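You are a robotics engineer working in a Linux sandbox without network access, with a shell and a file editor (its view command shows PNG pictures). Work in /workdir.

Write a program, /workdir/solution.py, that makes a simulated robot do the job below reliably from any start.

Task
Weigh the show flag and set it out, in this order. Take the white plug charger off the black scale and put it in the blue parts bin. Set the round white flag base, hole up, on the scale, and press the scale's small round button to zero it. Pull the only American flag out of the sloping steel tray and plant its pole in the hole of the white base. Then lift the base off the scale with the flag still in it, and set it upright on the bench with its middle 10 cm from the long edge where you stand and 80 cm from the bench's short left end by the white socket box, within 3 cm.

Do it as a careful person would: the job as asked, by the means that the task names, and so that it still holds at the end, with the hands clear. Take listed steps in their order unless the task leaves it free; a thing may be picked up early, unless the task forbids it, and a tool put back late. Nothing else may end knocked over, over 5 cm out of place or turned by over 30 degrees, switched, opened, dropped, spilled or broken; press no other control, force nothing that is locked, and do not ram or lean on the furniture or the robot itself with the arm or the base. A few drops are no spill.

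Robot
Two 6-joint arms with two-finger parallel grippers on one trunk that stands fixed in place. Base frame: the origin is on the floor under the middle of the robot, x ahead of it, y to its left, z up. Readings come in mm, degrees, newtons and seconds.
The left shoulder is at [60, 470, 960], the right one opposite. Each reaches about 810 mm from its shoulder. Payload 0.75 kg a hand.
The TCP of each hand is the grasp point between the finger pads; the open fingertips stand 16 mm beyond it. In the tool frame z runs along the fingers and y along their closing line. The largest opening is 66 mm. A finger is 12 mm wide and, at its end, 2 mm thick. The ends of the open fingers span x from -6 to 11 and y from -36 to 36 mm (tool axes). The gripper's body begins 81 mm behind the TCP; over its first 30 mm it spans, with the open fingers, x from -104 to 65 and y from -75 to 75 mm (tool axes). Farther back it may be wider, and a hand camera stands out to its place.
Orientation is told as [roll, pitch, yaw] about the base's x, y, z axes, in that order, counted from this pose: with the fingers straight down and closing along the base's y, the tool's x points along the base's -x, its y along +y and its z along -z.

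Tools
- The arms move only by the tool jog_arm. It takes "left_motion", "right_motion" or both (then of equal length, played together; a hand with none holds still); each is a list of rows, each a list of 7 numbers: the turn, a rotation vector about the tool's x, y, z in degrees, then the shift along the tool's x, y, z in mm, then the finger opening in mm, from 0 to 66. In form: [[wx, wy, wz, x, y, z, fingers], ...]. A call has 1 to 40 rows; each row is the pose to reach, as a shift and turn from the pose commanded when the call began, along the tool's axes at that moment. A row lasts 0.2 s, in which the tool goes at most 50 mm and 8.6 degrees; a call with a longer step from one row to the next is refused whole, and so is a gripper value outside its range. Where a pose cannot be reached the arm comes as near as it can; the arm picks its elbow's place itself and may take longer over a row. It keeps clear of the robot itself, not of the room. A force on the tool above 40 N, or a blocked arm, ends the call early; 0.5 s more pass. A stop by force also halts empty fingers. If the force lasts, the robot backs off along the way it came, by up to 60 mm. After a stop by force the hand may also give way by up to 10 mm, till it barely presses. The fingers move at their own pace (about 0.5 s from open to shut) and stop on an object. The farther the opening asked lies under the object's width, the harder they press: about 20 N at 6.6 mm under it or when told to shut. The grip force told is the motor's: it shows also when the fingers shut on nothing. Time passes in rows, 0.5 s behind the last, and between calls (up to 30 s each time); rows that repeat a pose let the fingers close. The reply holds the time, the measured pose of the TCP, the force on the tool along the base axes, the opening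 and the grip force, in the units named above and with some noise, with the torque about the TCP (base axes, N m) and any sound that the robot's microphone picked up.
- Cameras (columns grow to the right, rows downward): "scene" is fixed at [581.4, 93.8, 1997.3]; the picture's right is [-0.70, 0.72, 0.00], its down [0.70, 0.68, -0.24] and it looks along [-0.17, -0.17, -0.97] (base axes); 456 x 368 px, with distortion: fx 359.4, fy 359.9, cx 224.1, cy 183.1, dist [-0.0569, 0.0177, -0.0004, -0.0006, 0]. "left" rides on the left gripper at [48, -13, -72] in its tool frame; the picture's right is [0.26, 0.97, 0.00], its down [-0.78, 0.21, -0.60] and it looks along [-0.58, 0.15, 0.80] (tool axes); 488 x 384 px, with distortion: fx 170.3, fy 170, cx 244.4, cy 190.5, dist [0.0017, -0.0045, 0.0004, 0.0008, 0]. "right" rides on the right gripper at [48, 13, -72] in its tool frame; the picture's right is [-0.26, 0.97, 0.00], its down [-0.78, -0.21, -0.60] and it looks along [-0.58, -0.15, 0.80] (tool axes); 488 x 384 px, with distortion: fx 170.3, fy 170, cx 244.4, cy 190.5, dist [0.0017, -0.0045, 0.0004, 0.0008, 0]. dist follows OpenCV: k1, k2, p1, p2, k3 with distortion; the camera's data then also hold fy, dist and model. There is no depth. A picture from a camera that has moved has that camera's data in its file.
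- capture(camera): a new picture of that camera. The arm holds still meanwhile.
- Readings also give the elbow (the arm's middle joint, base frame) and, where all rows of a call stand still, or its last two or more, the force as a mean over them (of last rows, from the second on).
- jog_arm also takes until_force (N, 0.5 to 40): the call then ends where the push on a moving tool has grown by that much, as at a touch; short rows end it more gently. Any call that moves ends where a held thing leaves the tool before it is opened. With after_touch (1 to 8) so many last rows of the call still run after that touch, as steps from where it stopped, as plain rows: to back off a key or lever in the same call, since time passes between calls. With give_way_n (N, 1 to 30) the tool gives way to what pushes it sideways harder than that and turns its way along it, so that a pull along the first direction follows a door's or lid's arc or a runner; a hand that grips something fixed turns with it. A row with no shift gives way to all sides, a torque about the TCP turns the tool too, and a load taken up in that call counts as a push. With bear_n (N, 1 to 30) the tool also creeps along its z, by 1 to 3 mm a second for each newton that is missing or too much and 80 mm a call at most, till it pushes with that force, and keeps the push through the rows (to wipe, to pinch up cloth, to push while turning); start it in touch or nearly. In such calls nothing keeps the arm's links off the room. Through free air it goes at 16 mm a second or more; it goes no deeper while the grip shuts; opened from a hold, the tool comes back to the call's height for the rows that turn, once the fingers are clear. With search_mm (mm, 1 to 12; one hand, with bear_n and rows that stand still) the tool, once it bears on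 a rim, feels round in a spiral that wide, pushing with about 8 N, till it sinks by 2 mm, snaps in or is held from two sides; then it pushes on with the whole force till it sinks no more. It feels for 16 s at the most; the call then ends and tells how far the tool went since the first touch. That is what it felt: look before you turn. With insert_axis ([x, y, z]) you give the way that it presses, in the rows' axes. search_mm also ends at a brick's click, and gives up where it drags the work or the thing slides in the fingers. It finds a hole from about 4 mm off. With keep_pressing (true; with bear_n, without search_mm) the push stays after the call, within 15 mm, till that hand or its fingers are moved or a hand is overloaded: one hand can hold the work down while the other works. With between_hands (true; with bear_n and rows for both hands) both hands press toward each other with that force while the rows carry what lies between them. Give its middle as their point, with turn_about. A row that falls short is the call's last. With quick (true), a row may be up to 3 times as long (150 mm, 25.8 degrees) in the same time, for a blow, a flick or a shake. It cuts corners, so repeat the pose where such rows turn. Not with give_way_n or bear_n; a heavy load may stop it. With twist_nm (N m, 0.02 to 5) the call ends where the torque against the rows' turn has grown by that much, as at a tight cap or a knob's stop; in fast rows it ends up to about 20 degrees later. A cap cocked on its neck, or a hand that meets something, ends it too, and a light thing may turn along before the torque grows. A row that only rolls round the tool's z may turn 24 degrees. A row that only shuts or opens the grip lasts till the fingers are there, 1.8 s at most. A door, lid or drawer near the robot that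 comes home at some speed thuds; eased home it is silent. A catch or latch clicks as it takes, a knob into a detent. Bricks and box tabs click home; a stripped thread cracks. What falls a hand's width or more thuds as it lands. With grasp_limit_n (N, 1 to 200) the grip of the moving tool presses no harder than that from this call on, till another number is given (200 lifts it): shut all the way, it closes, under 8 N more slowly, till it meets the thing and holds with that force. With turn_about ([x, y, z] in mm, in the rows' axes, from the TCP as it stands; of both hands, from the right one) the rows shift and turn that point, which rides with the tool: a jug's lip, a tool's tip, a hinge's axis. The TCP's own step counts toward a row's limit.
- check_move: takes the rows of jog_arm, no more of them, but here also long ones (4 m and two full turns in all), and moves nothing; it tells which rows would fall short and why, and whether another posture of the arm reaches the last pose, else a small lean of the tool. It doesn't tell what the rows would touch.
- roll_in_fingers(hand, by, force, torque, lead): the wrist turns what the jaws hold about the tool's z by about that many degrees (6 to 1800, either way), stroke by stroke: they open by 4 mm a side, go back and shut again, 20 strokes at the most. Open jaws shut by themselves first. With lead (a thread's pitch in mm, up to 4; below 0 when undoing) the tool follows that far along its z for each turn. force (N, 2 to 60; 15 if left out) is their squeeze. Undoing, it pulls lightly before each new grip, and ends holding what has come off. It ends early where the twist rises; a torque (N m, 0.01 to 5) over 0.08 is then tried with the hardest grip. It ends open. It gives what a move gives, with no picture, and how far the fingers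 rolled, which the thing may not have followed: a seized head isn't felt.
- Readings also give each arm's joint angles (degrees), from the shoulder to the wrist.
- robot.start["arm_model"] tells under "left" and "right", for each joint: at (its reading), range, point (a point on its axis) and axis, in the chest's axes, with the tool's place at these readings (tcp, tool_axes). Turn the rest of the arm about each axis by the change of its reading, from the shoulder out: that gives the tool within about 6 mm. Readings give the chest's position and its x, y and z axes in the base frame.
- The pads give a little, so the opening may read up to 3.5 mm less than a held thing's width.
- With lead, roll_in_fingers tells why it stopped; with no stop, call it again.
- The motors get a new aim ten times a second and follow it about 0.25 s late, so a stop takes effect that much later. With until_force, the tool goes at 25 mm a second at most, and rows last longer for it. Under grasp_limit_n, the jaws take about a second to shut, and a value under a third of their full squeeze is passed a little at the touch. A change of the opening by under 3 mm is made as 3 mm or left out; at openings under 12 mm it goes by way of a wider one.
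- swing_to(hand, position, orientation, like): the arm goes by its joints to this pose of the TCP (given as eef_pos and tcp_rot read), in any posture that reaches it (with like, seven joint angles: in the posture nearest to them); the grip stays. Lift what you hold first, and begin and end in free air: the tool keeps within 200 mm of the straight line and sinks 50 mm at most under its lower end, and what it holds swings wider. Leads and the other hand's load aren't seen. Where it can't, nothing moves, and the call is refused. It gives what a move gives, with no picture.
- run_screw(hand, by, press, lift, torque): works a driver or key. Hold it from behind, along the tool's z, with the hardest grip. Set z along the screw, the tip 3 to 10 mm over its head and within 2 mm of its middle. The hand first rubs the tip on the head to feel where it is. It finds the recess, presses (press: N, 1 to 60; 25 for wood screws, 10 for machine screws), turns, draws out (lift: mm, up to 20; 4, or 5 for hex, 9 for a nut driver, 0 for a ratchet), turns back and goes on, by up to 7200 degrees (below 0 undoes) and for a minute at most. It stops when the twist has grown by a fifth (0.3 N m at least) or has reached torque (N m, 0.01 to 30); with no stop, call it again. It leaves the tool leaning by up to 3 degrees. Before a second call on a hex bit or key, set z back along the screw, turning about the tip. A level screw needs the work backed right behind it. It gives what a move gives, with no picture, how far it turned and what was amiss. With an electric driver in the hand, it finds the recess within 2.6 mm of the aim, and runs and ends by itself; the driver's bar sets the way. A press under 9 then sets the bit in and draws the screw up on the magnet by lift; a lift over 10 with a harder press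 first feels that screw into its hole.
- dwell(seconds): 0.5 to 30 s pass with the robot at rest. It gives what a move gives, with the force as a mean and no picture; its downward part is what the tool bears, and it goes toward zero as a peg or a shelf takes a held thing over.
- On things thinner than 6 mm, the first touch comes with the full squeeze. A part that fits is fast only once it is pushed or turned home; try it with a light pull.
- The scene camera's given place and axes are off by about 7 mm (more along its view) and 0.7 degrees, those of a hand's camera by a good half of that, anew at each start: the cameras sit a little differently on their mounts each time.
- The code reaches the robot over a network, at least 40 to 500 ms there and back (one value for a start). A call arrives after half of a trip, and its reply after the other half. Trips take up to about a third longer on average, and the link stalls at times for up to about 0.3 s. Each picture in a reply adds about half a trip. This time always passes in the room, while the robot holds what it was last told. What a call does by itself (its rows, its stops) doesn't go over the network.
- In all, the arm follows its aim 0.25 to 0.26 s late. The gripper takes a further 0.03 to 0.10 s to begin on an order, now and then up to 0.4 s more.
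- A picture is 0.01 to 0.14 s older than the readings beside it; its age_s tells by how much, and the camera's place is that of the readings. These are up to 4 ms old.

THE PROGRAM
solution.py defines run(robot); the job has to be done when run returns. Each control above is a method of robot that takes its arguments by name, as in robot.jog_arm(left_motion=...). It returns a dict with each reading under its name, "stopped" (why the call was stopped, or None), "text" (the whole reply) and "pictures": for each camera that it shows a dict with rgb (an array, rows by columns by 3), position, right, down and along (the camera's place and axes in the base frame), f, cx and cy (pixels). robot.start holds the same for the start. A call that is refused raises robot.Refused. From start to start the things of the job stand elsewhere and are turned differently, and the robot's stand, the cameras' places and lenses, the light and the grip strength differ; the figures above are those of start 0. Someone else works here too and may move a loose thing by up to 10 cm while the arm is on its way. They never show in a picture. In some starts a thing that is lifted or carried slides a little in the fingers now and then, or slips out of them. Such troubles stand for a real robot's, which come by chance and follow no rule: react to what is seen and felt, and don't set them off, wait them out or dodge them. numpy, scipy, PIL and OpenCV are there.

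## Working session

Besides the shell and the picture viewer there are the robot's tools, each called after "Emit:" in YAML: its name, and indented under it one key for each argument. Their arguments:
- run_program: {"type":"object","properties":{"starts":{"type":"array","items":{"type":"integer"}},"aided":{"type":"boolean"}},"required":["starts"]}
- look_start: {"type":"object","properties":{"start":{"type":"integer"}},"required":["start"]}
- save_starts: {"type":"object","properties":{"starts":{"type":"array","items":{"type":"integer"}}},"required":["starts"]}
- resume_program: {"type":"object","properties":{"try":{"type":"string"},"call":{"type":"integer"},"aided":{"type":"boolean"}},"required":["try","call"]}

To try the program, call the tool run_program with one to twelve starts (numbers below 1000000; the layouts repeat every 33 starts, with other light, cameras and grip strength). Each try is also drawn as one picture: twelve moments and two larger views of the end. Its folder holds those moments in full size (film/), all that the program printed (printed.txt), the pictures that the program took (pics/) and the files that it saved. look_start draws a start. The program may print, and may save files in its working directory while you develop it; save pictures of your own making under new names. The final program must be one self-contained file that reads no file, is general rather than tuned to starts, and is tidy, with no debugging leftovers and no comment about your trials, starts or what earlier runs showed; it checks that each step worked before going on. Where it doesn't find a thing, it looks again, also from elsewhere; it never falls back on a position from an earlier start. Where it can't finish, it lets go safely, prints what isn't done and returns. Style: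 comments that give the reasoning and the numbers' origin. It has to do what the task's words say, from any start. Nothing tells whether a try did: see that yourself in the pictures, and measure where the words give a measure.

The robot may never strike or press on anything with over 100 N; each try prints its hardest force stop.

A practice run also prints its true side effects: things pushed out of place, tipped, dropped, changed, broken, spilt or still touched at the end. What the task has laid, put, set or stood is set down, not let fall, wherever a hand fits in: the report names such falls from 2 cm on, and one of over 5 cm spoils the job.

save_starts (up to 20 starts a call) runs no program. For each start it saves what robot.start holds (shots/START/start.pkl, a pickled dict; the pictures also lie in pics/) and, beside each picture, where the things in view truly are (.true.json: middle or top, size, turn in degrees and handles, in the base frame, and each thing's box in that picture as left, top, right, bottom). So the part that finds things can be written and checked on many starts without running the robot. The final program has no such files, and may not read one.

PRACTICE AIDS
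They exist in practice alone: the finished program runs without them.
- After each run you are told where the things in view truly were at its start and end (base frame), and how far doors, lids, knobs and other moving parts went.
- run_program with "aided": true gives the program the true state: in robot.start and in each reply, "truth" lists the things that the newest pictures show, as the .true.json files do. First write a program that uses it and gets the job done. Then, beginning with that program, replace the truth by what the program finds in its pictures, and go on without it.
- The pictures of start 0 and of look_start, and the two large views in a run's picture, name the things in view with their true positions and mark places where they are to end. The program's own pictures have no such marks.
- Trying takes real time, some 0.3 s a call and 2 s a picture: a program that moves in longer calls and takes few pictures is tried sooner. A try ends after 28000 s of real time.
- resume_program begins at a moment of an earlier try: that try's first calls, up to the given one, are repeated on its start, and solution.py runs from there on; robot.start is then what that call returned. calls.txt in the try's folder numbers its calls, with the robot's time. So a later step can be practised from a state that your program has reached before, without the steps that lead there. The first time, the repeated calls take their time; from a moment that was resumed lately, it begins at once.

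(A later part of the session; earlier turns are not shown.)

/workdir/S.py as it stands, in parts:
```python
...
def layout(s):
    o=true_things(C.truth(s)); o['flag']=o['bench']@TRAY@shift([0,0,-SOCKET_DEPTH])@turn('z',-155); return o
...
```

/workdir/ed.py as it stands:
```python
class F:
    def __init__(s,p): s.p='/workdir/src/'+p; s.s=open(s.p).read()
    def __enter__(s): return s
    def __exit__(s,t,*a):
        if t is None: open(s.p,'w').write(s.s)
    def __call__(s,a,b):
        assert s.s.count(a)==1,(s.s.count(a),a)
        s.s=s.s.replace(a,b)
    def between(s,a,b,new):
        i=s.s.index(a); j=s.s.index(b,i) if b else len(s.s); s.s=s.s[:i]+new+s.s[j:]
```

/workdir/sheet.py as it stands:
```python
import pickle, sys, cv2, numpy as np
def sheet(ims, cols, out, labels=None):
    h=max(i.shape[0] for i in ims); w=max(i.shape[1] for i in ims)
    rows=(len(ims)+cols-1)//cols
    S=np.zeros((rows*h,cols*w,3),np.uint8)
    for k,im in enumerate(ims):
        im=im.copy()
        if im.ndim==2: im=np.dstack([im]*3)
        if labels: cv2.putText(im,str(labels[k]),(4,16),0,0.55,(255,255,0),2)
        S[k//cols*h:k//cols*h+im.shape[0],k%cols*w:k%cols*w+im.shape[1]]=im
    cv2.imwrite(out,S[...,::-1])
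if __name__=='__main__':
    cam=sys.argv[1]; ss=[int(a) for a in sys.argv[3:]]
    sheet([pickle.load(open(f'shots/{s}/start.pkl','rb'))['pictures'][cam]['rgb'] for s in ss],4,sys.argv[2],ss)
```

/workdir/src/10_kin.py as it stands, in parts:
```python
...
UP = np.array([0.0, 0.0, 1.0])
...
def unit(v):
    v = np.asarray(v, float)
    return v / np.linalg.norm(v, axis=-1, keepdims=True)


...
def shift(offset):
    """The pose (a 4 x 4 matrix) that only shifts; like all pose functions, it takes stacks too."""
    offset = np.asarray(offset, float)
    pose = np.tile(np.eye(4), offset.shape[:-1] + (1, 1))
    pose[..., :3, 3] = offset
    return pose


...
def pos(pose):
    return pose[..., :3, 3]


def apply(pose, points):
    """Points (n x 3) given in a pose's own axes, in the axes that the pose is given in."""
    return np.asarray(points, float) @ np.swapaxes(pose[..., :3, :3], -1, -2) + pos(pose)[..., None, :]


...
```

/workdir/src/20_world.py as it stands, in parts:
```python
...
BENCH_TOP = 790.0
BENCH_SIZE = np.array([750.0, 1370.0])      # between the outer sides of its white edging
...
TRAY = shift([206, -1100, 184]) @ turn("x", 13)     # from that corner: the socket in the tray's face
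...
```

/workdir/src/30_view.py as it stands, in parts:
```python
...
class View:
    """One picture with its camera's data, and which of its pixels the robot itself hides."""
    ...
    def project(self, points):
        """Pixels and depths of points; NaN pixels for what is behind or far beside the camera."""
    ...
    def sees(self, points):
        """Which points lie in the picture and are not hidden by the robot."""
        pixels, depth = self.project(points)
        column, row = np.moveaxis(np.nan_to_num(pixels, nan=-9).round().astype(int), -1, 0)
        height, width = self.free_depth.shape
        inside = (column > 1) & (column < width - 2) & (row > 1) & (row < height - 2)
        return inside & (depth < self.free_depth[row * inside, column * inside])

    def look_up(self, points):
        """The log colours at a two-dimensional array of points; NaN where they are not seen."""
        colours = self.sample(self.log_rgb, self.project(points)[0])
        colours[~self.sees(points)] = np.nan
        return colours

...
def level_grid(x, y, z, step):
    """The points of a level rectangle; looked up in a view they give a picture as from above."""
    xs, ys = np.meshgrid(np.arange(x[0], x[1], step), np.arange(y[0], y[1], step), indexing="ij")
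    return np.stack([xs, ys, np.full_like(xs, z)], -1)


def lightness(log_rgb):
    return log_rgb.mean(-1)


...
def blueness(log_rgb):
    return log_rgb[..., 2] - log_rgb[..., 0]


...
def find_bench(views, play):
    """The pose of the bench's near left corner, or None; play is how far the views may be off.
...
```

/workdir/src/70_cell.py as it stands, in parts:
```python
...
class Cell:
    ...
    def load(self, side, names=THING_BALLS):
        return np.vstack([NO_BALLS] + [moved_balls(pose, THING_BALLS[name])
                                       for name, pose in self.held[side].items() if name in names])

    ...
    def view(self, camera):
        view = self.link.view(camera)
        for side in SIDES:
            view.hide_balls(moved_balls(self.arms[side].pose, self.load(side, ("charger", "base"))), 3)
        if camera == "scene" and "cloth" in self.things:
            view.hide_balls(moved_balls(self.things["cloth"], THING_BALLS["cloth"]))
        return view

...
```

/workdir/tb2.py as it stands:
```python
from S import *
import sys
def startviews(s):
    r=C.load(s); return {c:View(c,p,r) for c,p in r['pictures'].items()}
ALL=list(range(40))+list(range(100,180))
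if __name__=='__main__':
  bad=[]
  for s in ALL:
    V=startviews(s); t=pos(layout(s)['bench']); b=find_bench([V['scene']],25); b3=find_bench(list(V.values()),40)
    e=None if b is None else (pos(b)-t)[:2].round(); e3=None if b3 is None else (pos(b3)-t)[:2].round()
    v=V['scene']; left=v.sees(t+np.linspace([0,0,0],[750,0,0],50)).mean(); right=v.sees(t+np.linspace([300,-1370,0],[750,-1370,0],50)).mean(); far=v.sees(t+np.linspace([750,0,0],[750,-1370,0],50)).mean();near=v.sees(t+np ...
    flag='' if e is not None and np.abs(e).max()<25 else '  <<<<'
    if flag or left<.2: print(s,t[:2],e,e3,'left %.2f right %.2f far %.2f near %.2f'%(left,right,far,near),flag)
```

```bash
cd /workdir && cat runs/050_start1000/pics/001_scene.json; echo; cat runs/050_start1000/pics/061_left.json; echo; cat tb4.py; cat S.py; python - <<'E'
import cv2,numpy as np,glob
d='runs/050_start1000/pics/'
fs=['001_scene','054_left','057_left','061_left','065_left','067_left','072_left','074_left','077_scene']
ims=[cv2.resize(cv2.imread(d+f+'.png'),(456,368)) for f in fs]
for i,f in zip(ims,fs): cv2.putText(i,f,(5,15),0,.5,(0,255,255),1)
cv2.imwrite('v/a.png',np.vstack([np.hstack(ims[k:k+3]) for k in (0,3,6)]))
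E
```

```text
{"position": [533.3, -261.7, 1966.7], "right": [0.6142, 0.7892, 0.0], "down": [0.7804, -0.6074, -0.1486], "along": [-0.1173, 0.0913, -0.9889], "f": 442.2, "cx": 224.1, "cy": 183.1, "fy": 442.9, "dist": [-0.0569, 0.0177, -0.0004, -0.0006, 0], "model": "radial", "age_s": 0.066}
{"position": [216.9, 255.7, 1012.7], "right": [0.777, -0.0016, 0.6295], "down": [-0.345, -0.8375, 0.4237], "along": [0.5264, -0.5465, -0.6513], "f": 170.3, "cx": 244.4, "cy": 190.5, "fy": 170.0, "dist": [0.0017, -0.0045, 0.0004, 0.0008, 0], "model": "radial", "age_s": 0.034}
from tb2 import *
for play in (30,45):
  E=[]
  for s in ALL:
    V=startviews(s); t=pos(layout(s)['bench']); b=find_bench([V['scene']],play)
    if b is None: print(s,None); continue
    e=(pos(b)-t)[:2].round(); E.append(e)
    if np.abs(e).max()>28: print(s,e)
  E=np.array(E); print(play,E.mean(0),E.std(0),E.min(0),E.max(0))
"""dev: load the source parts into one namespace"""
import glob
for _f in sorted(glob.glob('/workdir/src/[0-9]*.py')):
    exec(compile(open(_f).read(),_f,'exec'))
import common as C, pickle, time
from sheet import sheet
np.set_printoptions(precision=2,suppress=True,linewidth=200)
def true_things(T):
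    """poses of the things from a truth dict name->entry"""
    o={}
    if 'demo bench' in T:
        b=T['demo bench']['top']; o['bench']=shift([b[0]-375,b[1]+685,790.])
    if 'kitchen scale pan' in T:
        t=T['kitchen scale pan']; o['scale']=shift([*t['top'][:2],790])@turn('z',t['yaw']+90)@shift([-18,0,0])
    if 'plug charger' in T:
        t=T['plug charger']; o['charger']=shift(np.array(t['centre'])-[0,0,12])@turn('z',t['yaw'])@shift([-8.5,0,0])
    if 'flag desk stand' in T:
        t=T['flag desk stand']; o['base']=shift(np.array(t['centre'])-[0,0,16])
    if 'parts bin' in T:
        t=T['parts bin']; o['bin']=shift([*t['centre'][:2],790])@turn('z',t['yaw']+90)
    return o
def layout(s):
    o=true_things(C.truth(s)); o['flag']=o['bench']@TRAY@shift([0,0,-SOCKET_DEPTH])@turn('z',-155); return o
def log_views(L):
    """(index, View) of all pictures in a log"""
    last=L[0][2]; V=[(0,View(c,p,last)) for c,p in last['pictures'].items()]
    for i,(nm,k,r) in enumerate(L[1:],1):
        if nm=='capture': V.append((i,View(k['camera'],r['pictures'][k['camera']],last)))
        elif 'left_eef_pos' in r: last=r
    return V
def tdict(r):
    T={}
    for t in r.get('truth',[]):
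        if t['name']=='flag cloth' and t['centre'][2]<1000: continue
        T.setdefault(t['name'],t)
    return T
def show(views,grid,out,cols=4,k=1):
    ims=[]
    for v in views:
        c=v.look_up(grid); im=np.nan_to_num(np.exp(c)-8).clip(0,255); im=(255*(im/255)**.7).astype(np.uint8)[::-1,::-1]
        ims.append(np.ascontiguousarray(cv2.resize(im,None,fx=k,fy=k,interpolation=cv2.INTER_CUBIC)))
    sheet(ims,cols,out)
```

View /workdir/v/a.png

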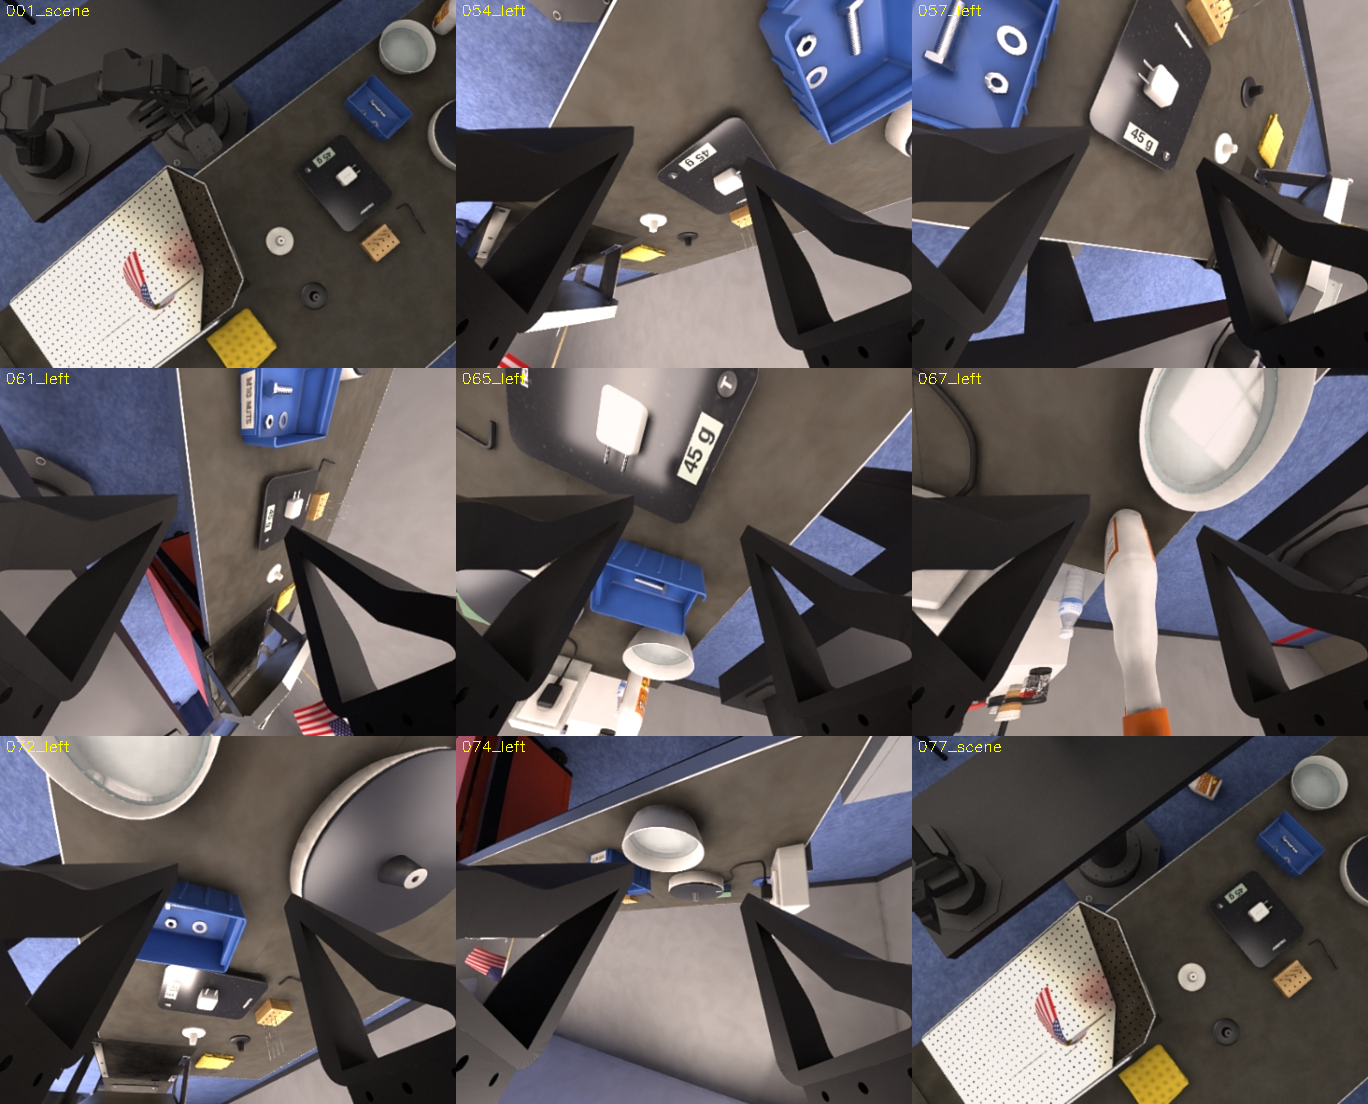

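Emit:
save_starts:
  starts: [1000,200,201,202,203,204,205,206,207,208,209,210,211,212,213,214,215,216,217,218]

```text
shots/1000: start.pkl, pics/000_scene.true.json, pics/000_right.true.json, pics/000_left.true.json
shots/200: start.pkl, pics/000_scene.true.json, pics/000_right.true.json, pics/000_left.true.json
shots/201: start.pkl, pics/000_scene.true.json, pics/000_right.true.json, pics/000_left.true.json
shots/202: start.pkl, pics/000_scene.true.json, pics/000_right.true.json, pics/000_left.true.json
shots/203: start.pkl, pics/000_scene.true.json, pics/000_right.true.json, pics/000_left.true.json
shots/204: start.pkl, pics/000_scene.true.json, pics/000_right.true.json, pics/000_left.true.json
shots/205: start.pkl, pics/000_scene.true.json, pics/000_right.true.json, pics/000_left.true.json
shots/206: start.pkl, pics/000_scene.true.json, pics/000_right.true.json, pics/000_left.true.json
shots/207: start.pkl, pics/000_scene.true.json, pics/000_right.true.json, pics/000_left.true.json
shots/208: start.pkl, pics/000_scene.true.json, pics/000_right.true.json, pics/000_left.true.json
shots/209: start.pkl, pics/000_scene.true.json, pics/000_right.true.json, pics/000_left.true.json
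shots/210: start.pkl, pics/000_scene.true.json, pics/000_right.true.json, pics/000_left.true.json
shots/211: start.pkl, pics/000_scene.true.json, pics/000_right.true.json, pics/000_left.true.json
shots/212: start.pkl, pics/000_scene.true.json, pics/000_right.true.json, pics/000_left.true.json
shots/213: start.pkl, pics/000_scene.true.json, pics/000_right.true.json, pics/000_left.true.json
shots/214: start.pkl, pics/000_scene.true.json, pics/000_right.true.json, pics/000_left.true.json
shots/215: start.pkl, pics/000_scene.true.json, pics/000_right.true.json, pics/000_left.true.json
shots/216: start.pkl, pics/000_scene.true.json, pics/000_right.true.json, pics/000_left.true.json
shots/217: start.pkl, pics/000_scene.true.json, pics/000_right.true.json, pics/000_left.true.json
shots/218: start.pkl, pics/000_scene.true.json, pics/000_right.true.json, pics/000_left.true.json
```

```bash
cd /workdir && cat tb2.py common.py sheet.py; ls shots | wc -l
```

```text
from S import *
import sys
def startviews(s):
    r=C.load(s); return {c:View(c,p,r) for c,p in r['pictures'].items()}
ALL=list(range(40))+list(range(100,180))
if __name__=='__main__':
  bad=[]
  for s in ALL:
    V=startviews(s); t=pos(layout(s)['bench']); b=find_bench([V['scene']],25); b3=find_bench(list(V.values()),40)
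    e=None if b is None else (pos(b)-t)[:2].round(); e3=None if b3 is None else (pos(b3)-t)[:2].round()
    v=V['scene']; left=v.sees(t+np.linspace([0,0,0],[750,0,0],50)).mean(); right=v.sees(t+np.linspace([300,-1370,0],[750,-1370,0],50)).mean(); far=v.sees(t+np.linspace([750,0,0],[750,-1370,0],50)).mean();near=v.sees(t+np.linspace([0,0,0],[0,-900,0],50)).mean()
    flag='' if e is not None and np.abs(e).max()<25 else '  <<<<'
    if flag or left<.2: print(s,t[:2],e,e3,'left %.2f right %.2f far %.2f near %.2f'%(left,right,far,near),flag)
import pickle, json, cv2, numpy as np
from sheet import sheet
def load(s): return pickle.load(open(f'/workdir/shots/{s}/start.pkl','rb'))
def truth(s):
    T={}
    for c in ['scene','left','right']:
        for t in json.load(open(f'/workdir/shots/{s}/pics/000_{c}.true.json'))['things']:
            if t['name']=='flag cloth' and t['centre'][2]<1000: continue
            T.setdefault(t['name'],t)
    return T
def corner(s):
    b=truth(s)['demo bench']['top']; return np.array([b[0]-370,b[1]+680,790.])
def KD(p): return np.array([[p['f'],0,p['cx']],[0,p['fy'],p['cy']],[0,0,1.]]),np.array(p['dist'],float)
def Rc(p):
    R=np.array([p['right'],p['down'],p['along']],float); u,_,v=np.linalg.svd(R); return u@v
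def proj(p,X):
    K,D=KD(p); Xc=(np.asarray(X,float).reshape(-1,3)-p['position'])@Rc(p).T
    return cv2.projectPoints(Xc,np.zeros(3),np.zeros(3),K,D)[0].reshape(-1,2)
def ray(p,uv):
    K,D=KD(p); n=cv2.undistortPoints(np.asarray(uv,float).reshape(-1,1,2),K,D).reshape(-1,2)
    d=np.c_[n,np.ones(len(n))]@Rc(p); return d/np.linalg.norm(d,axis=1)[:,None]
def crop(im,c,r,k,grid=0,interp=cv2.INTER_CUBIC):
    x0,y0=int(c[0])-r,int(c[1])-r
    M=np.array([[k,0,-x0*k+(k-1)/2],[0,k,-y0*k+(k-1)/2]],float)
    o=cv2.warpAffine(im,M,(2*r*k,2*r*k),flags=interp)
    if grid:
        for x in range((x0//grid+1)*grid,x0+2*r,grid):
            X=int((x-x0)*k+(k-1)/2); cv2.line(o,(X,0),(X,8),(0,255,0),1); cv2.putText(o,str(x),(X+2,30),0,0.4,(0,255,0),1)
        for y in range((y0//grid+1)*grid,y0+2*r,grid):
            Y=int((y-y0)*k+(k-1)/2); cv2.line(o,(0,Y),(8,Y),(0,255,0),1); cv2.putText(o,str(y),(10,Y+4),0,0.4,(0,255,0),1)
    return o
import glob
def runlog(n):
    d=glob.glob(f'/workdir/runs/{n:03d}_*')[0]
    return pickle.load(open(d+'/log.pkl','rb'))
def ortho(p,x0,x1,y0,y1,res,z=790.,img=None):
    xs=np.arange(x0,x1,res); ys=np.arange(y0,y1,res)
    X,Y=np.meshgrid(xs,ys,indexing='ij')
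    P=np.stack([X,Y,np.full_like(X,z,dtype=float)],-1)
    C=(P-p['position'])@Rc(p).T
    ok=C[...,2]>10; zz=np.where(ok,C[...,2],1)
    x=C[...,0]/zz;y=C[...,1]/zz; r2=x*x+y*y; k1,k2,p1,p2,k3=p['dist']
    ok&=r2<4
    f=1+k1*r2+k2*r2*r2
    u=(x*f+2*p1*x*y+p2*(r2+2*x*x))*p['f']+p['cx']; v=(y*f+p1*(r2+2*y*y)+2*p2*x*y)*p['fy']+p['cy']
    u[~ok]=-10
    return cv2.remap(p['rgb'] if img is None else img,u.astype(np.float32),v.astype(np.float32),cv2.INTER_CUBIC)
def plot(series,out,w=620,h=300,cols=3,titles=None):
    ims=[]
    for k,ss in enumerate(series):
        im=np.full((h,w,3),255,np.uint8); A=np.concatenate([np.asarray(s,float) for s in ss]); lo,hi=A.min(),A.max(); hi+=1e-6
        for s,c in zip(ss,[(255,0,0),(0,0,255),(0,160,0),(0,0,0)]):
            s=np.asarray(s,float); P=np.c_[np.linspace(45,w-5,len(s)),h-10-(s-lo)/(hi-lo)*(h-30)].astype(np.int32)
            cv2.polylines(im,[P],False,c,1,cv2.LINE_AA)
            for q in P: cv2.circle(im,tuple(map(int,q)),1,c,-1)
        for v in np.linspace(lo,hi,6): cv2.putText(im,'%.2f'%v,(0,int(h-8-(v-lo)/(hi-lo)*(h-30))),0,0.38,(0,0,0),1)
        if titles: cv2.putText(im,str(titles[k]),(w//2,14),0,0.5,(0,0,0),1)
        ims.append(im)
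    sheet(ims,cols,out)
def rlog(n,s): return pickle.load(open(f'/workdir/runs/{n:03d}_start{s}/log.pkl','rb'))
import pickle, sys, cv2, numpy as np
def sheet(ims, cols, out, labels=None):
    h=max(i.shape[0] for i in ims); w=max(i.shape[1] for i in ims)
    rows=(len(ims)+cols-1)//cols
    S=np.zeros((rows*h,cols*w,3),np.uint8)
    for k,im in enumerate(ims):
        im=im.copy()
        if im.ndim==2: im=np.dstack([im]*3)
        if labels: cv2.putText(im,str(labels[k]),(4,16),0,0.55,(255,255,0),2)
        S[k//cols*h:k//cols*h+im.shape[0],k%cols*w:k%cols*w+im.shape[1]]=im
    cv2.imwrite(out,S[...,::-1])
if __name__=='__main__':
    cam=sys.argv[1]; ss=[int(a) for a in sys.argv[3:]]
    sheet([pickle.load(open(f'shots/{s}/start.pkl','rb'))['pictures'][cam]['rgb'] for s in ss],4,sys.argv[2],ss)
140
```

```bash
cd /workdir && export OMP_NUM_THREADS=1 && cat > tb6.py <<'E'
from tb2 import *
import os
ALL=sorted(int(d) for d in os.listdir('shots'))
if __name__=='__main__':
  for s in ALL:
    V=startviews(s); t=pos(layout(s)['bench']); b=find_bench([V['scene']],40)
    e=None if b is None else (pos(b)-t)[:2].round()
    v=V['scene']; left=v.sees(t+np.linspace([0,0,0],[750,0,0],50)).mean(); right=v.sees(t+np.linspace([300,-1370,0],[750,-1370,0],50)).mean()
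    flag='' if e is not None and np.abs(e).max()<30 else '  <<<<'
    if flag or left+right<.3:
        b3=find_bench(list(V.values()),40); e3=None if b3 is None else (pos(b3)-t)[:2].round()
        print(s,t[:2],e,e3,'f %.0f left %.2f right %.2f'%(v.focal[0],left,right),flag)
E
python tb6.py
```

```text
14 [335. 545.] [30.  6.] [26.  6.] f 401 left 0.00 right 0.62   <<<<
123 [335. 645.] [ -1. -51.] [  1. -50.] f 300 left 0.42 right 0.90   <<<<
143 [285. 395.] [ 12. -43.] [ 11. -37.] f 283 left 0.58 right 0.90   <<<<
149 [385. 695.] [ 18. -33.] [ 19. -32.] f 302 left 0.34 right 0.86   <<<<
165 [335. 845.] [-18. -13.] [-21. -48.] f 379 left 0.00 right 0.26 
168 [335. 745.] [ 15. -42.] [ 15. -38.] f 298 left 0.00 right 1.00   <<<<
202 [385. 695.] [ 18. -31.] [ 12. -31.] f 442 left 0.00 right 0.76   <<<<
1000 [335. 745.] None [-14.   3.] f 442 left 0.00 right 0.00   <<<<
```

```bash
cd /workdir && export OMP_NUM_THREADS=1 && cat > tb7.py <<'E'
from tb2 import *
import json
r=C.load(1000); t=pos(layout(1000)['bench'])
p=json.load(open('runs/050_start1000/pics/001_scene.json')); p['rgb']=cv2.imread('runs/050_start1000/pics/001_scene.png')[...,::-1].copy()
v=View('scene',p,r); b=find_bench([v],40); print(t, None if b is None else pos(b)-t)
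# rectified pictures round the true bench for several starts
ims=[]
for s in [1000,165,202,14,123,143,168,0,5,9,110,131]:
    V=startviews(s); t=pos(layout(s)['bench'])
    g=level_grid((t[0]-150,t[0]+850),(t[1]-1750,t[1]+150),790,4)
    im=np.nan_to_num(np.exp(V['scene'].look_up(g))-8).clip(0,255); im=(255*(im/255)**.7).astype(np.uint8)[::-1,::-1]
    ims.append(np.ascontiguousarray(im))
sheet(ims,3,'v/a.png')
E
python tb7.py
```

```text
[335. 745. 790.] [ -2.17 193.58   0.  ]
```

View /workdir/v/a.png

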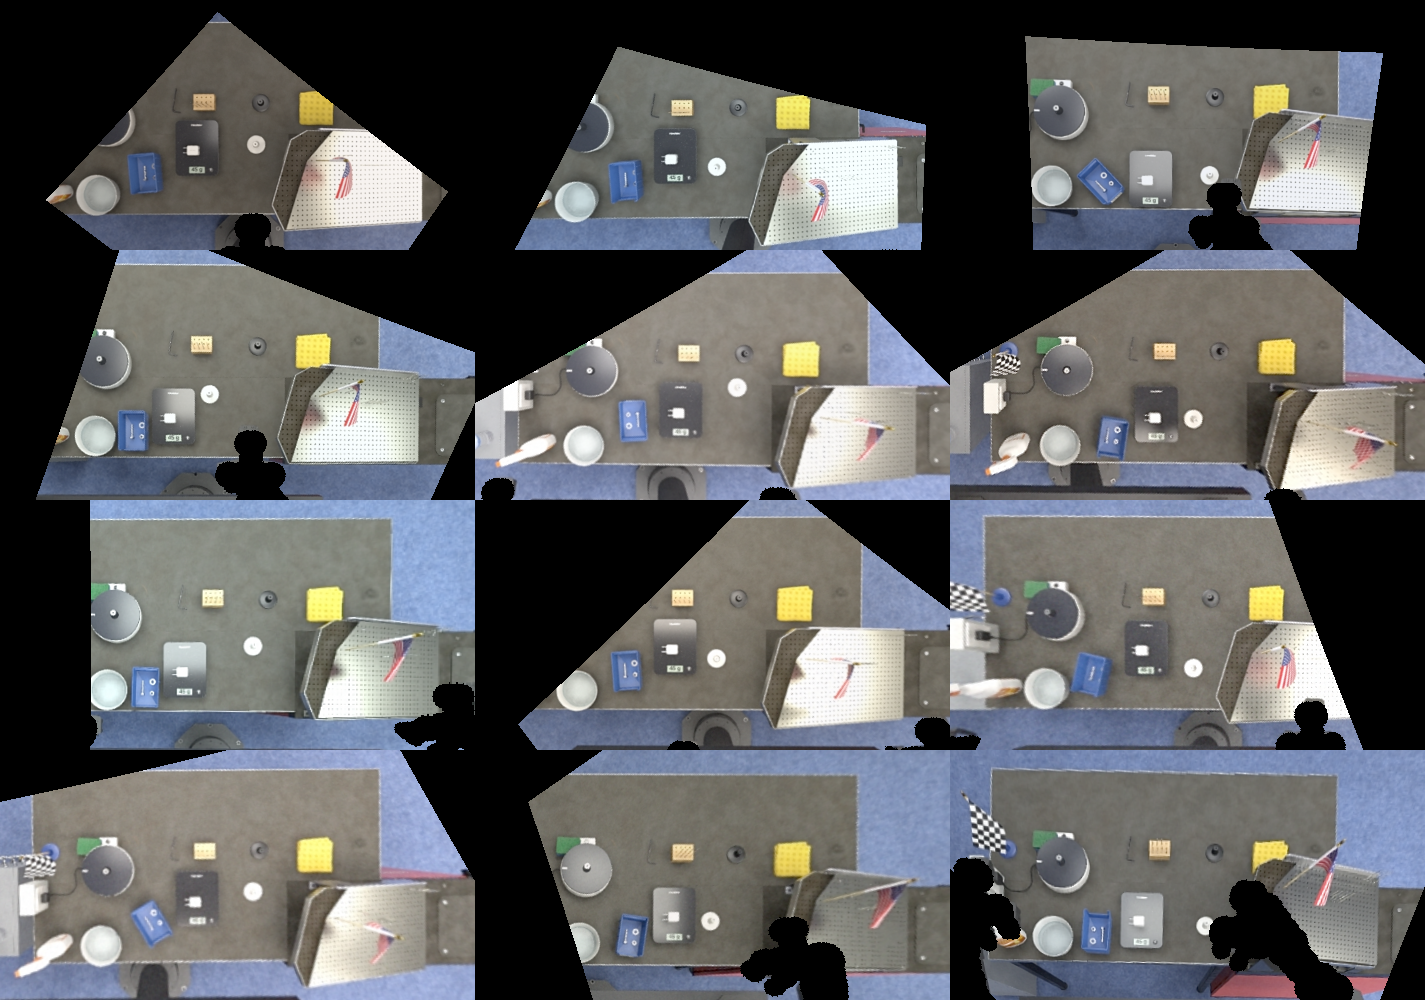

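```bash
cd /workdir && export OMP_NUM_THREADS=1 && cat > tb8.py <<'E'
from tb6 import *
OUT=np.array([[-237,-420,0],[-237,108,0],[-146,151,0],[66,86,0],[86,36,0],[86,-420,0.]])
ims=[]
for s in [1000,165,202,14,0,5,9,110,131,123,143,168]:
    V=startviews(s); b=layout(s)['bench']; v=V['scene']
    g=apply(b@TRAY,level_grid((-330,180),(-520,250),0,1.6))
    im=np.nan_to_num(np.exp(v.look_up(g))-8).clip(0,255); im=np.ascontiguousarray((255*(im/255)**.7).astype(np.uint8))
    P=((OUT[:,:2]-[-330,-520])/1.6)[:,::-1].round().astype(np.int32)
    for q in P: cv2.circle(im,tuple(map(int,q)),3,(255,0,0),-1)
    ims.append(np.ascontiguousarray(im[::-1,::-1]))
sheet(ims,3,'v/a.png')
E
python tb8.py
```

```text
(no output)
```

View /workdir/v/a.png

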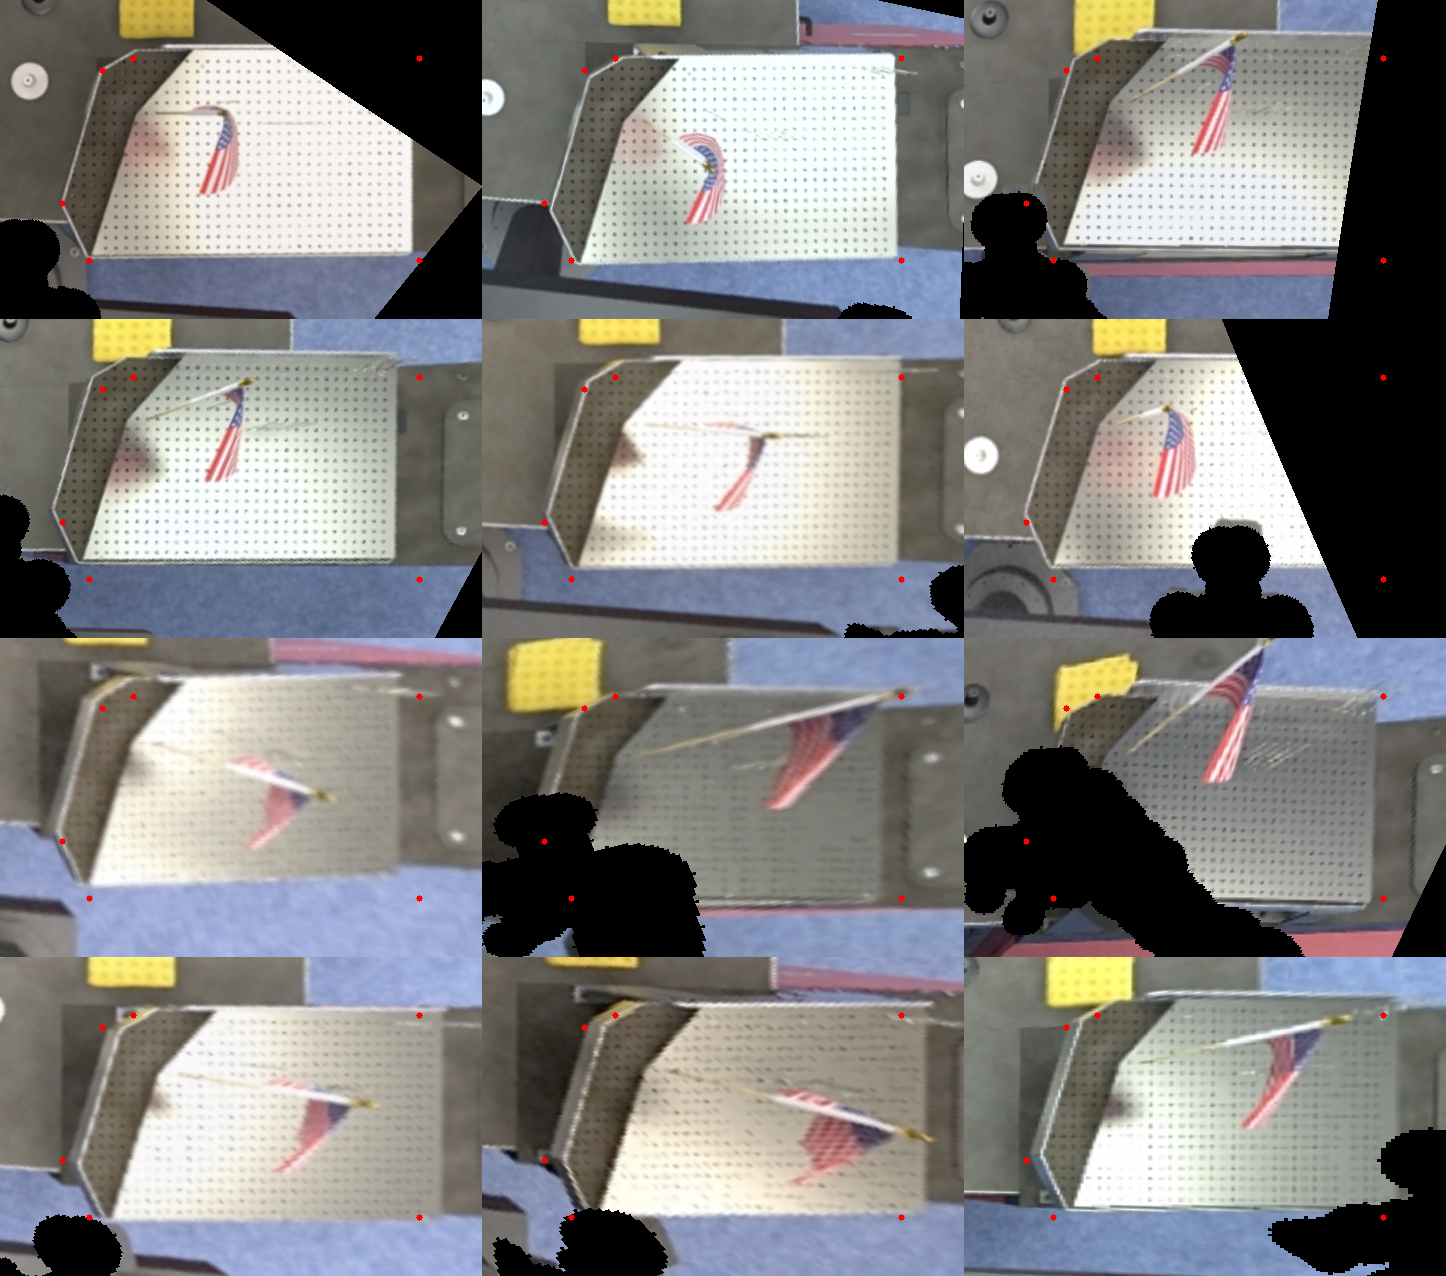

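```bash
cd /workdir && export OMP_NUM_THREADS=1 && cat > tb9.py <<'E'
from tb6 import *
def parts(views):
    step = 2.5
    grid = level_grid((150, 1350), (-1300, 1150), BENCH_TOP, step)
    colours = np.array([view.look_up(grid) for view in views])
    light, blue = lightness(colours), blueness(colours)
    out=[]
    for axis, inward in ((1, 1), (1, -1), (2, -1), (2, 1)):         # near, far, left, right
        def inside(image, distance):
            return np.roll(image, -inward * round(distance / step), axis)
        edging = np.minimum(inside(light, 2.5) - inside(light, 10), inside(light, 2.5) - inside(light, -5) + 0.3)
        floor = inside(blue, -5) - inside(blue, 10)
        brown = np.abs(inside(blue, 10) - inside(blue, 30)) + np.abs(inside(light, 10) - inside(light, 30)) < 0.25
        line = np.nan_to_num(np.clip(edging / 0.4, 0, 1) + np.clip(floor / 0.5 - 0.2, 0, 1)) * brown
        out.append(line)
    return grid,out
if __name__=='__main__':
  R={}
  for s in ALL:
    V=startviews(s); t=pos(layout(s)['bench']); grid,L=parts([V['scene'],V['left'],V['right']])
    i=int((t[0]-8-150)/2.5); deep=306; long=554
    j=np.arange(long,grid.shape[1]); y=grid[0,j,1]-8-t[1]
    left=L[2][:,i:i+deep].sum(1)[:,j]*2.5; right=L[3][:,i+deep*2//5:i+deep].sum(1)[:,j-long]*2.5
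    R[s]=(y,left,right)
  pickle.dump(R,open('b9.pkl','wb'))
E
python tb9.py && python - <<'E'
import pickle,numpy as np
from scipy.ndimage import maximum_filter1d as mf, uniform_filter1d as uf
R=pickle.load(open('/workdir/b9.pkl','rb'))
for name,f in dict(scene=lambda l,r:mf(l[0],17)+mf(r[0],17),hands=lambda l,r:mf(l[1:].max(0),25)+mf(r[1:].max(0),25),handsum=lambda l,r:mf(l[1:],33,axis=1).sum(0)+mf(r[1:],33,axis=1).sum(0),all=lambda l,r:mf(l,33,axis=1).sum(0)+mf(r,33,axis=1).sum(0)).items():
    T=[]
    for s,(y,l,r) in R.items():
        sc=f(l,r); T.append((s,sc[np.abs(y)<70].max(),sc[np.abs(y)>130].max()))
    T=np.array(T); k=np.argsort(T[:,1]/T[:,2])
    print(name,'true pct',np.percentile(T[:,1],[0,5,25,50]).round(),'false pct',np.percentile(T[:,2],[50,90,100]).round()); print('  ',[tuple(int(a) for a in T[q]) for q in k[:10]])
E
```

```text
scene true pct [  8. 298. 492. 631.] false pct [149. 203. 317.]
   [(1000, 8, 143), (125, 156, 203), (171, 250, 273), (148, 242, 210), (165, 176, 151), (218, 198, 127), (102, 300, 188), (159, 362, 226), (16, 525, 312), (158, 351, 190)]
hands true pct [ 77. 123. 182. 223.] false pct [ 99. 161. 328.]
   [(210, 119, 140), (139, 187, 194), (101, 320, 327), (172, 162, 163), (12, 138, 138), (205, 189, 185), (135, 136, 131), (148, 77, 72), (111, 138, 127), (35, 323, 291)]
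handsum true pct [ 79. 125. 187. 228.] false pct [115. 230. 328.]
   [(210, 119, 199), (139, 187, 307), (205, 189, 305), (12, 152, 229), (135, 139, 203), (172, 162, 233), (7, 203, 286), (133, 195, 274), (106, 207, 269), (111, 158, 188)]
all true pct [245. 539. 726. 860.] false pct [246. 374. 487.]
   [(1000, 244, 266), (171, 449, 398), (148, 321, 235), (7, 539, 386), (165, 452, 313), (12, 623, 403), (159, 561, 348), (146, 811, 487), (100, 634, 373), (117, 581, 338)]
```

```bash
cd /workdir && export OMP_NUM_THREADS=1 && cat > tb10.py <<'E'
from tb6 import *
OUT=np.array([[-237,-420,0],[-237,108,0],[-146,151,0],[66,86,0],[86,36,0],[86,-420,0.]])
def outline():
    P=[];N=[];K=[]
    for k,(a,b) in enumerate(zip(OUT,np.roll(OUT,-1,0))):
        n=int(np.linalg.norm(b-a)/12); P.append(a+(np.arange(n)[:,None]+.5)/n*(b-a)); N.append(np.tile(np.cross(UP,unit(b-a)),(n,1))); K+= [k]*n
    return np.vstack(P),np.vstack(N),np.array(K)
P,N,K=outline()
R={}
for s in ALL:
    V=startviews(s); t=pos(layout(s)['bench']); v=V['scene']
    g=level_grid((t[0]-50,t[0]+51),(70,1150),790,5)
    c=g.reshape(-1,1,3)
    f=lambda d: v.look_up(c+apply(TRAY,P+d*N))
    a,b,o=f(-8),f(0),f(8)
    feats=[np.clip(np.linalg.norm(b-o,axis=-1)/.6,0,1), np.clip((lightness(b)-lightness(o))/.3,0,1), np.clip((lightness(b)-np.maximum(lightness(o),lightness(a)))/.15,0,1), np.clip((lightness(b)-lightness(o))/.3,-1,1)]
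    R[s]=(g[0,:,1]-t[1],np.array([[np.nan_to_num(F)[:,K==k].sum(1).reshape(g.shape[:2])*12 for k in range(6)] for F in feats]))
pickle.dump(R,open('b10.pkl','wb'))
E
time python tb10.py && cat > tb11.py <<'E'
import pickle,numpy as np
from scipy.ndimage import maximum_filter as mf
R=pickle.load(open('/workdir/b10.pkl','rb'))
def ev(name,f):
    T=[]
    for s,(y,F) in R.items():
        sc=f(F).max(0); T.append((s,sc[np.abs(y)<70].max(),sc[np.abs(y)>100].max(),y[np.argmax(sc)]))
    T=np.array(T); k=np.argsort(T[:,1]/T[:,2])
    print(name,'true pct',np.percentile(T[:,1],[0,5,25,50]).round(),'false pct',np.percentile(T[:,2],[50,90,100]).round(),'err',np.percentile(T[:,3],[2,16,50,84,98])); print('  ',[tuple(int(a) for a in T[q]) for q in k[:8]])
for q in range(4):
    ev(f'f{q} tip',lambda F:F[q,1:4].sum(0)); ev(f'f{q} tip+end',lambda F:F[q,1:4].sum(0)+mf(F[q,5],5))
ev('mix',lambda F:F[2,1:4].sum(0)+F[1,1:4].sum(0)+mf(F[1,5],5))
E
python tb11.py
```

```text
f0 tip true pct [108. 185. 335. 351.] false pct [196. 235. 262.] err [-260.  -20.    0.   10.   25.]
   [(131, 109, 255, -255), (155, 107, 246, -235), (106, 120, 247, -230), (31, 144, 245, -260), (100, 137, 220, -290), (1, 183, 234, -260), (173, 185, 236, -225), (29, 173, 204, -260)]
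f0 tip+end true pct [251. 336. 500. 575.] false pct [329. 423. 474.] err [-272.2   -5.    10.    25.   383. ]
   [(100, 307, 426, -285), (110, 336, 380, 575), (141, 425, 472, -280), (10, 418, 438, -285), (4, 267, 279, 350), (171, 402, 414, -270), (113, 431, 443, 540), (106, 250, 255, 500)]
f1 tip true pct [ 64. 141. 295. 321.] false pct [144. 170. 222.] err [-233.3  -10.     5.    15.    27.2]
   [(131, 70, 180, -255), (106, 79, 200, -215), (155, 64, 157, -245), (31, 102, 150, -230), (100, 96, 138, 475), (29, 114, 143, -265), (1, 140, 154, -230), (173, 169, 180, -70)]
f1 tip+end true pct [193. 302. 482. 545.] false pct [225. 346. 452.] err [-16.1  -5.   10.   25.   40. ]
   [(209, 305, 333, 580), (110, 334, 349, 575), (113, 377, 363, 20), (106, 208, 200, 35), (4, 251, 236, -55), (31, 193, 178, 40), (155, 240, 208, 35), (127, 526, 452, 10)]
f2 tip true pct [ 56. 141. 281. 319.] false pct [ 81. 110. 162.] err [-237.2   -5.     5.    10.    20. ]
   [(155, 59, 135, -235), (31, 56, 112, -230), (131, 64, 113, -245), (106, 67, 109, -235), (100, 86, 98, -260), (29, 99, 104, -255), (1, 146, 121, 15), (4, 223, 162, 0)]
f2 tip+end true pct [116. 158. 308. 339.] false pct [175. 200. 226.] err [-12.2  -5.    5.   15.  139.3]
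   [(106, 158, 215, 195), (31, 115, 154, 190), (155, 127, 158, 265), (131, 136, 169, 125), (29, 133, 127, 10), (135, 212, 193, 30), (100, 125, 114, 5), (173, 186, 169, 0)]
f3 tip true pct [ 51. 128. 276. 310.] false pct [122. 149. 200.] err [-235.  -10.    5.   15.   25.]
   [(131, 50, 139, -235), (106, 71, 173, -215), (155, 57, 114, -240), (31, 71, 103, -220), (29, 93, 118, -230), (100, 89, 102, -475), (173, 159, 162, -235), (135, 156, 138, 10)]
f3 tip+end true pct [155. 279. 451. 527.] false pct [196. 322. 423.] err [-16.1   0.   10.   25.   40. ]
   [(209, 304, 322, 580), (110, 317, 335, 575), (31, 155, 154, 0), (106, 189, 175, 35), (4, 240, 218, -55), (113, 372, 337, 20), (127, 478, 422, 10), (202, 255, 193, -70)]
mix true pct [220. 421. 663. 732.] false pct [272. 388. 524.] err [-25.  -5.   5.  15.  25.]
   [(106, 242, 294, -215), (31, 219, 241, -230), (155, 276, 275, 35), (110, 400, 387, 15), (4, 443, 374, 0), (209, 469, 362, 10), (131, 353, 269, 5), (162, 734, 524, 15)]
real	0m56.356s
user	0m52.987s
sys	0m3.854s
```

```bash
cd /workdir && export OMP_NUM_THREADS=1 && python - <<'E'
from ed import F
with F('30_view.py') as r:
    r.between('def find_bench(views, play):',None,'''def find_bench(views):
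    """The likeliest pose of the bench's near left corner, and whether it leaves no doubt.

    Its sides show as a step from the brown top to white edging and, but for the near side where
    the frame may show, on to blue floor. Both ends may be out of sight, so the light rim round the
    tray's pointed end counts too. The bench stands square to the robot.
    """
    step, play = 2.5, 16        # before it is calibrated, a camera is off by up to 40 mm, or 16 steps
    grid = level_grid((150, 1350), (-1300, 1150), BENCH_TOP, step)
    colours = np.array([view.look_up(grid) for view in views])
    light, blue = lightness(colours), blueness(colours)
    sides = []
    for axis, inward in ((1, 1), (1, -1), (2, -1), (2, 1)):         # near, far, left, right
        def inside(image, distance):
            return np.roll(image, -inward * round(distance / step), axis)
        edging = np.minimum(inside(light, 2.5) - inside(light, 10), inside(light, 2.5) - inside(light, -5) + 0.3)
        floor = inside(blue, -5) - inside(blue, 10)
        brown = np.abs(inside(blue, 10) - inside(blue, 30)) + np.abs(inside(light, 10) - inside(light, 30)) < 0.25
        line = np.nan_to_num(np.clip(edging / 0.4, 0, 1) + np.clip(floor / 0.5 - 0.2, 0, 1)) * brown
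        sides.append(np.cumsum(line.max(0), 2 - axis) * step)
    # Scores for every place of the corner, each in mm of a plain edge.
    blur = np.array([8, -8, 0])         # from afar, the edging seems to lie this far inside the outline
    deep, long = np.round((BENCH_SIZE + 2 * blur[0]) / step).astype(int)
    i, j = np.meshgrid(np.arange(grid.shape[0] - deep), np.arange(long, grid.shape[1]), indexing="ij")
    near = sides[0][i, j] - sides[0][i, j - long * 2 // 3]          # the tray hides the rest
    far = sides[1][i + deep, j] - sides[1][i + deep, j - long]
    left = sides[2][i + deep, j] - sides[2][i, j]
    right = sides[3][i + deep, j - long] - sides[3][i + deep * 2 // 5, j - long]
    xs = np.arange(-237, 66, 5)
    rim = apply(TRAY, np.c_[xs, np.interp(xs, [-237, -146, 66], [108, 151, 86]), 0 * xs]) + blur
    light = lightness(np.array([view.look_up(grid + rim[:, 2].mean() * UP) for view in views]))
    ridge = np.nan_to_num(np.clip((light - np.maximum(np.roll(light, 3, 2), np.roll(light, -3, 2))) / 0.15, 0, 1)).max(0)
    tip = 10 * sum(ridge[i + a, j + b] for a, b in np.round(rim[:, :2] / step).astype(int))     # counted twice
    # Each needs to fit only within the play; the corner is then the mean of what they tell.
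    total = sum(maximum_filter(side, play + 1) for side in (near, far, left, right, tip))
    a, b = np.unravel_index(np.argmax(total), total.shape)
    lead = total[a, b] - total[np.maximum(np.abs(i - i[a, b]), np.abs(j - j[a, b])) > 2.5 * play].max()
    lengthwise = (left + right + maximum_filter(tip, (2 * play + 1, 1)))[a]
    corner = grid[a, j[a, b]].copy()
    for axis, (scores, best) in enumerate((((near + far)[:, b], a), (lengthwise, b))):
        offsets = np.arange(len(scores)) - best
        scores = scores * (np.abs(offsets) <= play) + 1e-6
        corner[axis] += step * np.average(offsets, weights=np.maximum(scores - scores.max() / 3, 0))
    return shift(corner + blur), lead


''')
E
cat > tb12.py <<'E'
from tb6 import *
import copy
def masked(v,t):
    v=copy.copy(v); v.free_depth=v.free_depth.copy()
    for ys in ((t[1]-60,t[1]+600),(t[1]-2200,t[1]-1310)):
        px=v.project(level_grid((0,1500),ys,790,2))[0].reshape(-1,2); px=px[np.isfinite(px).all(1)].round().astype(int)
        px=px[(px>=0).all(1)&(px[:,0]<v.rgb.shape[1])&(px[:,1]<v.rgb.shape[0])]; v.free_depth[px[:,1],px[:,0]]=0
    return v
T=[]
for s in ALL:
    V=startviews(s); t=pos(layout(s)['bench']); row=[s]
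    for v in (V['scene'],masked(V['scene'],t)):
        b,lead=find_bench([v]); row+=[*(pos(b)-t)[:2],lead]
    T.append(row)
T=np.array(T)
for c in (1,4):
    E=T[:,c:c+2]; ok=np.abs(E).max(1)<70; print('ok',ok.sum(),len(ok),E[ok].mean(0),E[ok].std(0),E[ok].min(0),E[ok].max(0))
    print(T[np.argsort(T[:,c+2])[:14]][:,[0,c,c+1,c+2]].round().astype(int).tolist()); print('bad',T[~ok][:,[0,c,c+1,c+2]].round().astype(int).tolist())
E
time python tb12.py
```

```text
ok 140 140 [ 1.29 -1.91] [11.2  11.01] [-29.34 -34.62] [29.79 22.13]
[[171, 12, 2, 263], [100, 16, -9, 324], [1000, -2, 4, 387], [110, -6, 5, 414], [173, -29, -6, 433], [31, -5, 18, 453], [130, 4, 13, 457], [116, 16, 7, 460], [209, 5, 1, 485], [131, 5, -23, 489], [122, -7, 3, 525], [155, 13, 8, 534], [125, -9, 22, 553], [148, -23, 10, 566]]
bad []
ok 136 140 [1.25 4.68] [11.27  9.46] [-29.34 -26.6 ] [29.79 25.72]
[[131, 1, -503, 9], [100, 16, -1, 34], [31, -6, -151, 54], [1, 8, 13, 59], [4, 7, 2, 65], [29, 3, -1, 65], [173, -29, -1, 70], [171, 12, 5, 72], [155, 12, -142, 98], [106, -3, -167, 112], [135, -7, 14, 115], [146, 11, 8, 123], [141, 2, -6, 130], [109, -7, -1, 166]]
bad [[31, -6, -151, 54], [106, -3, -167, 112], [131, 1, -503, 9], [155, 12, -142, 98]]
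real	1m14.206s
user	1m0.738s
sys	0m13.880s
```

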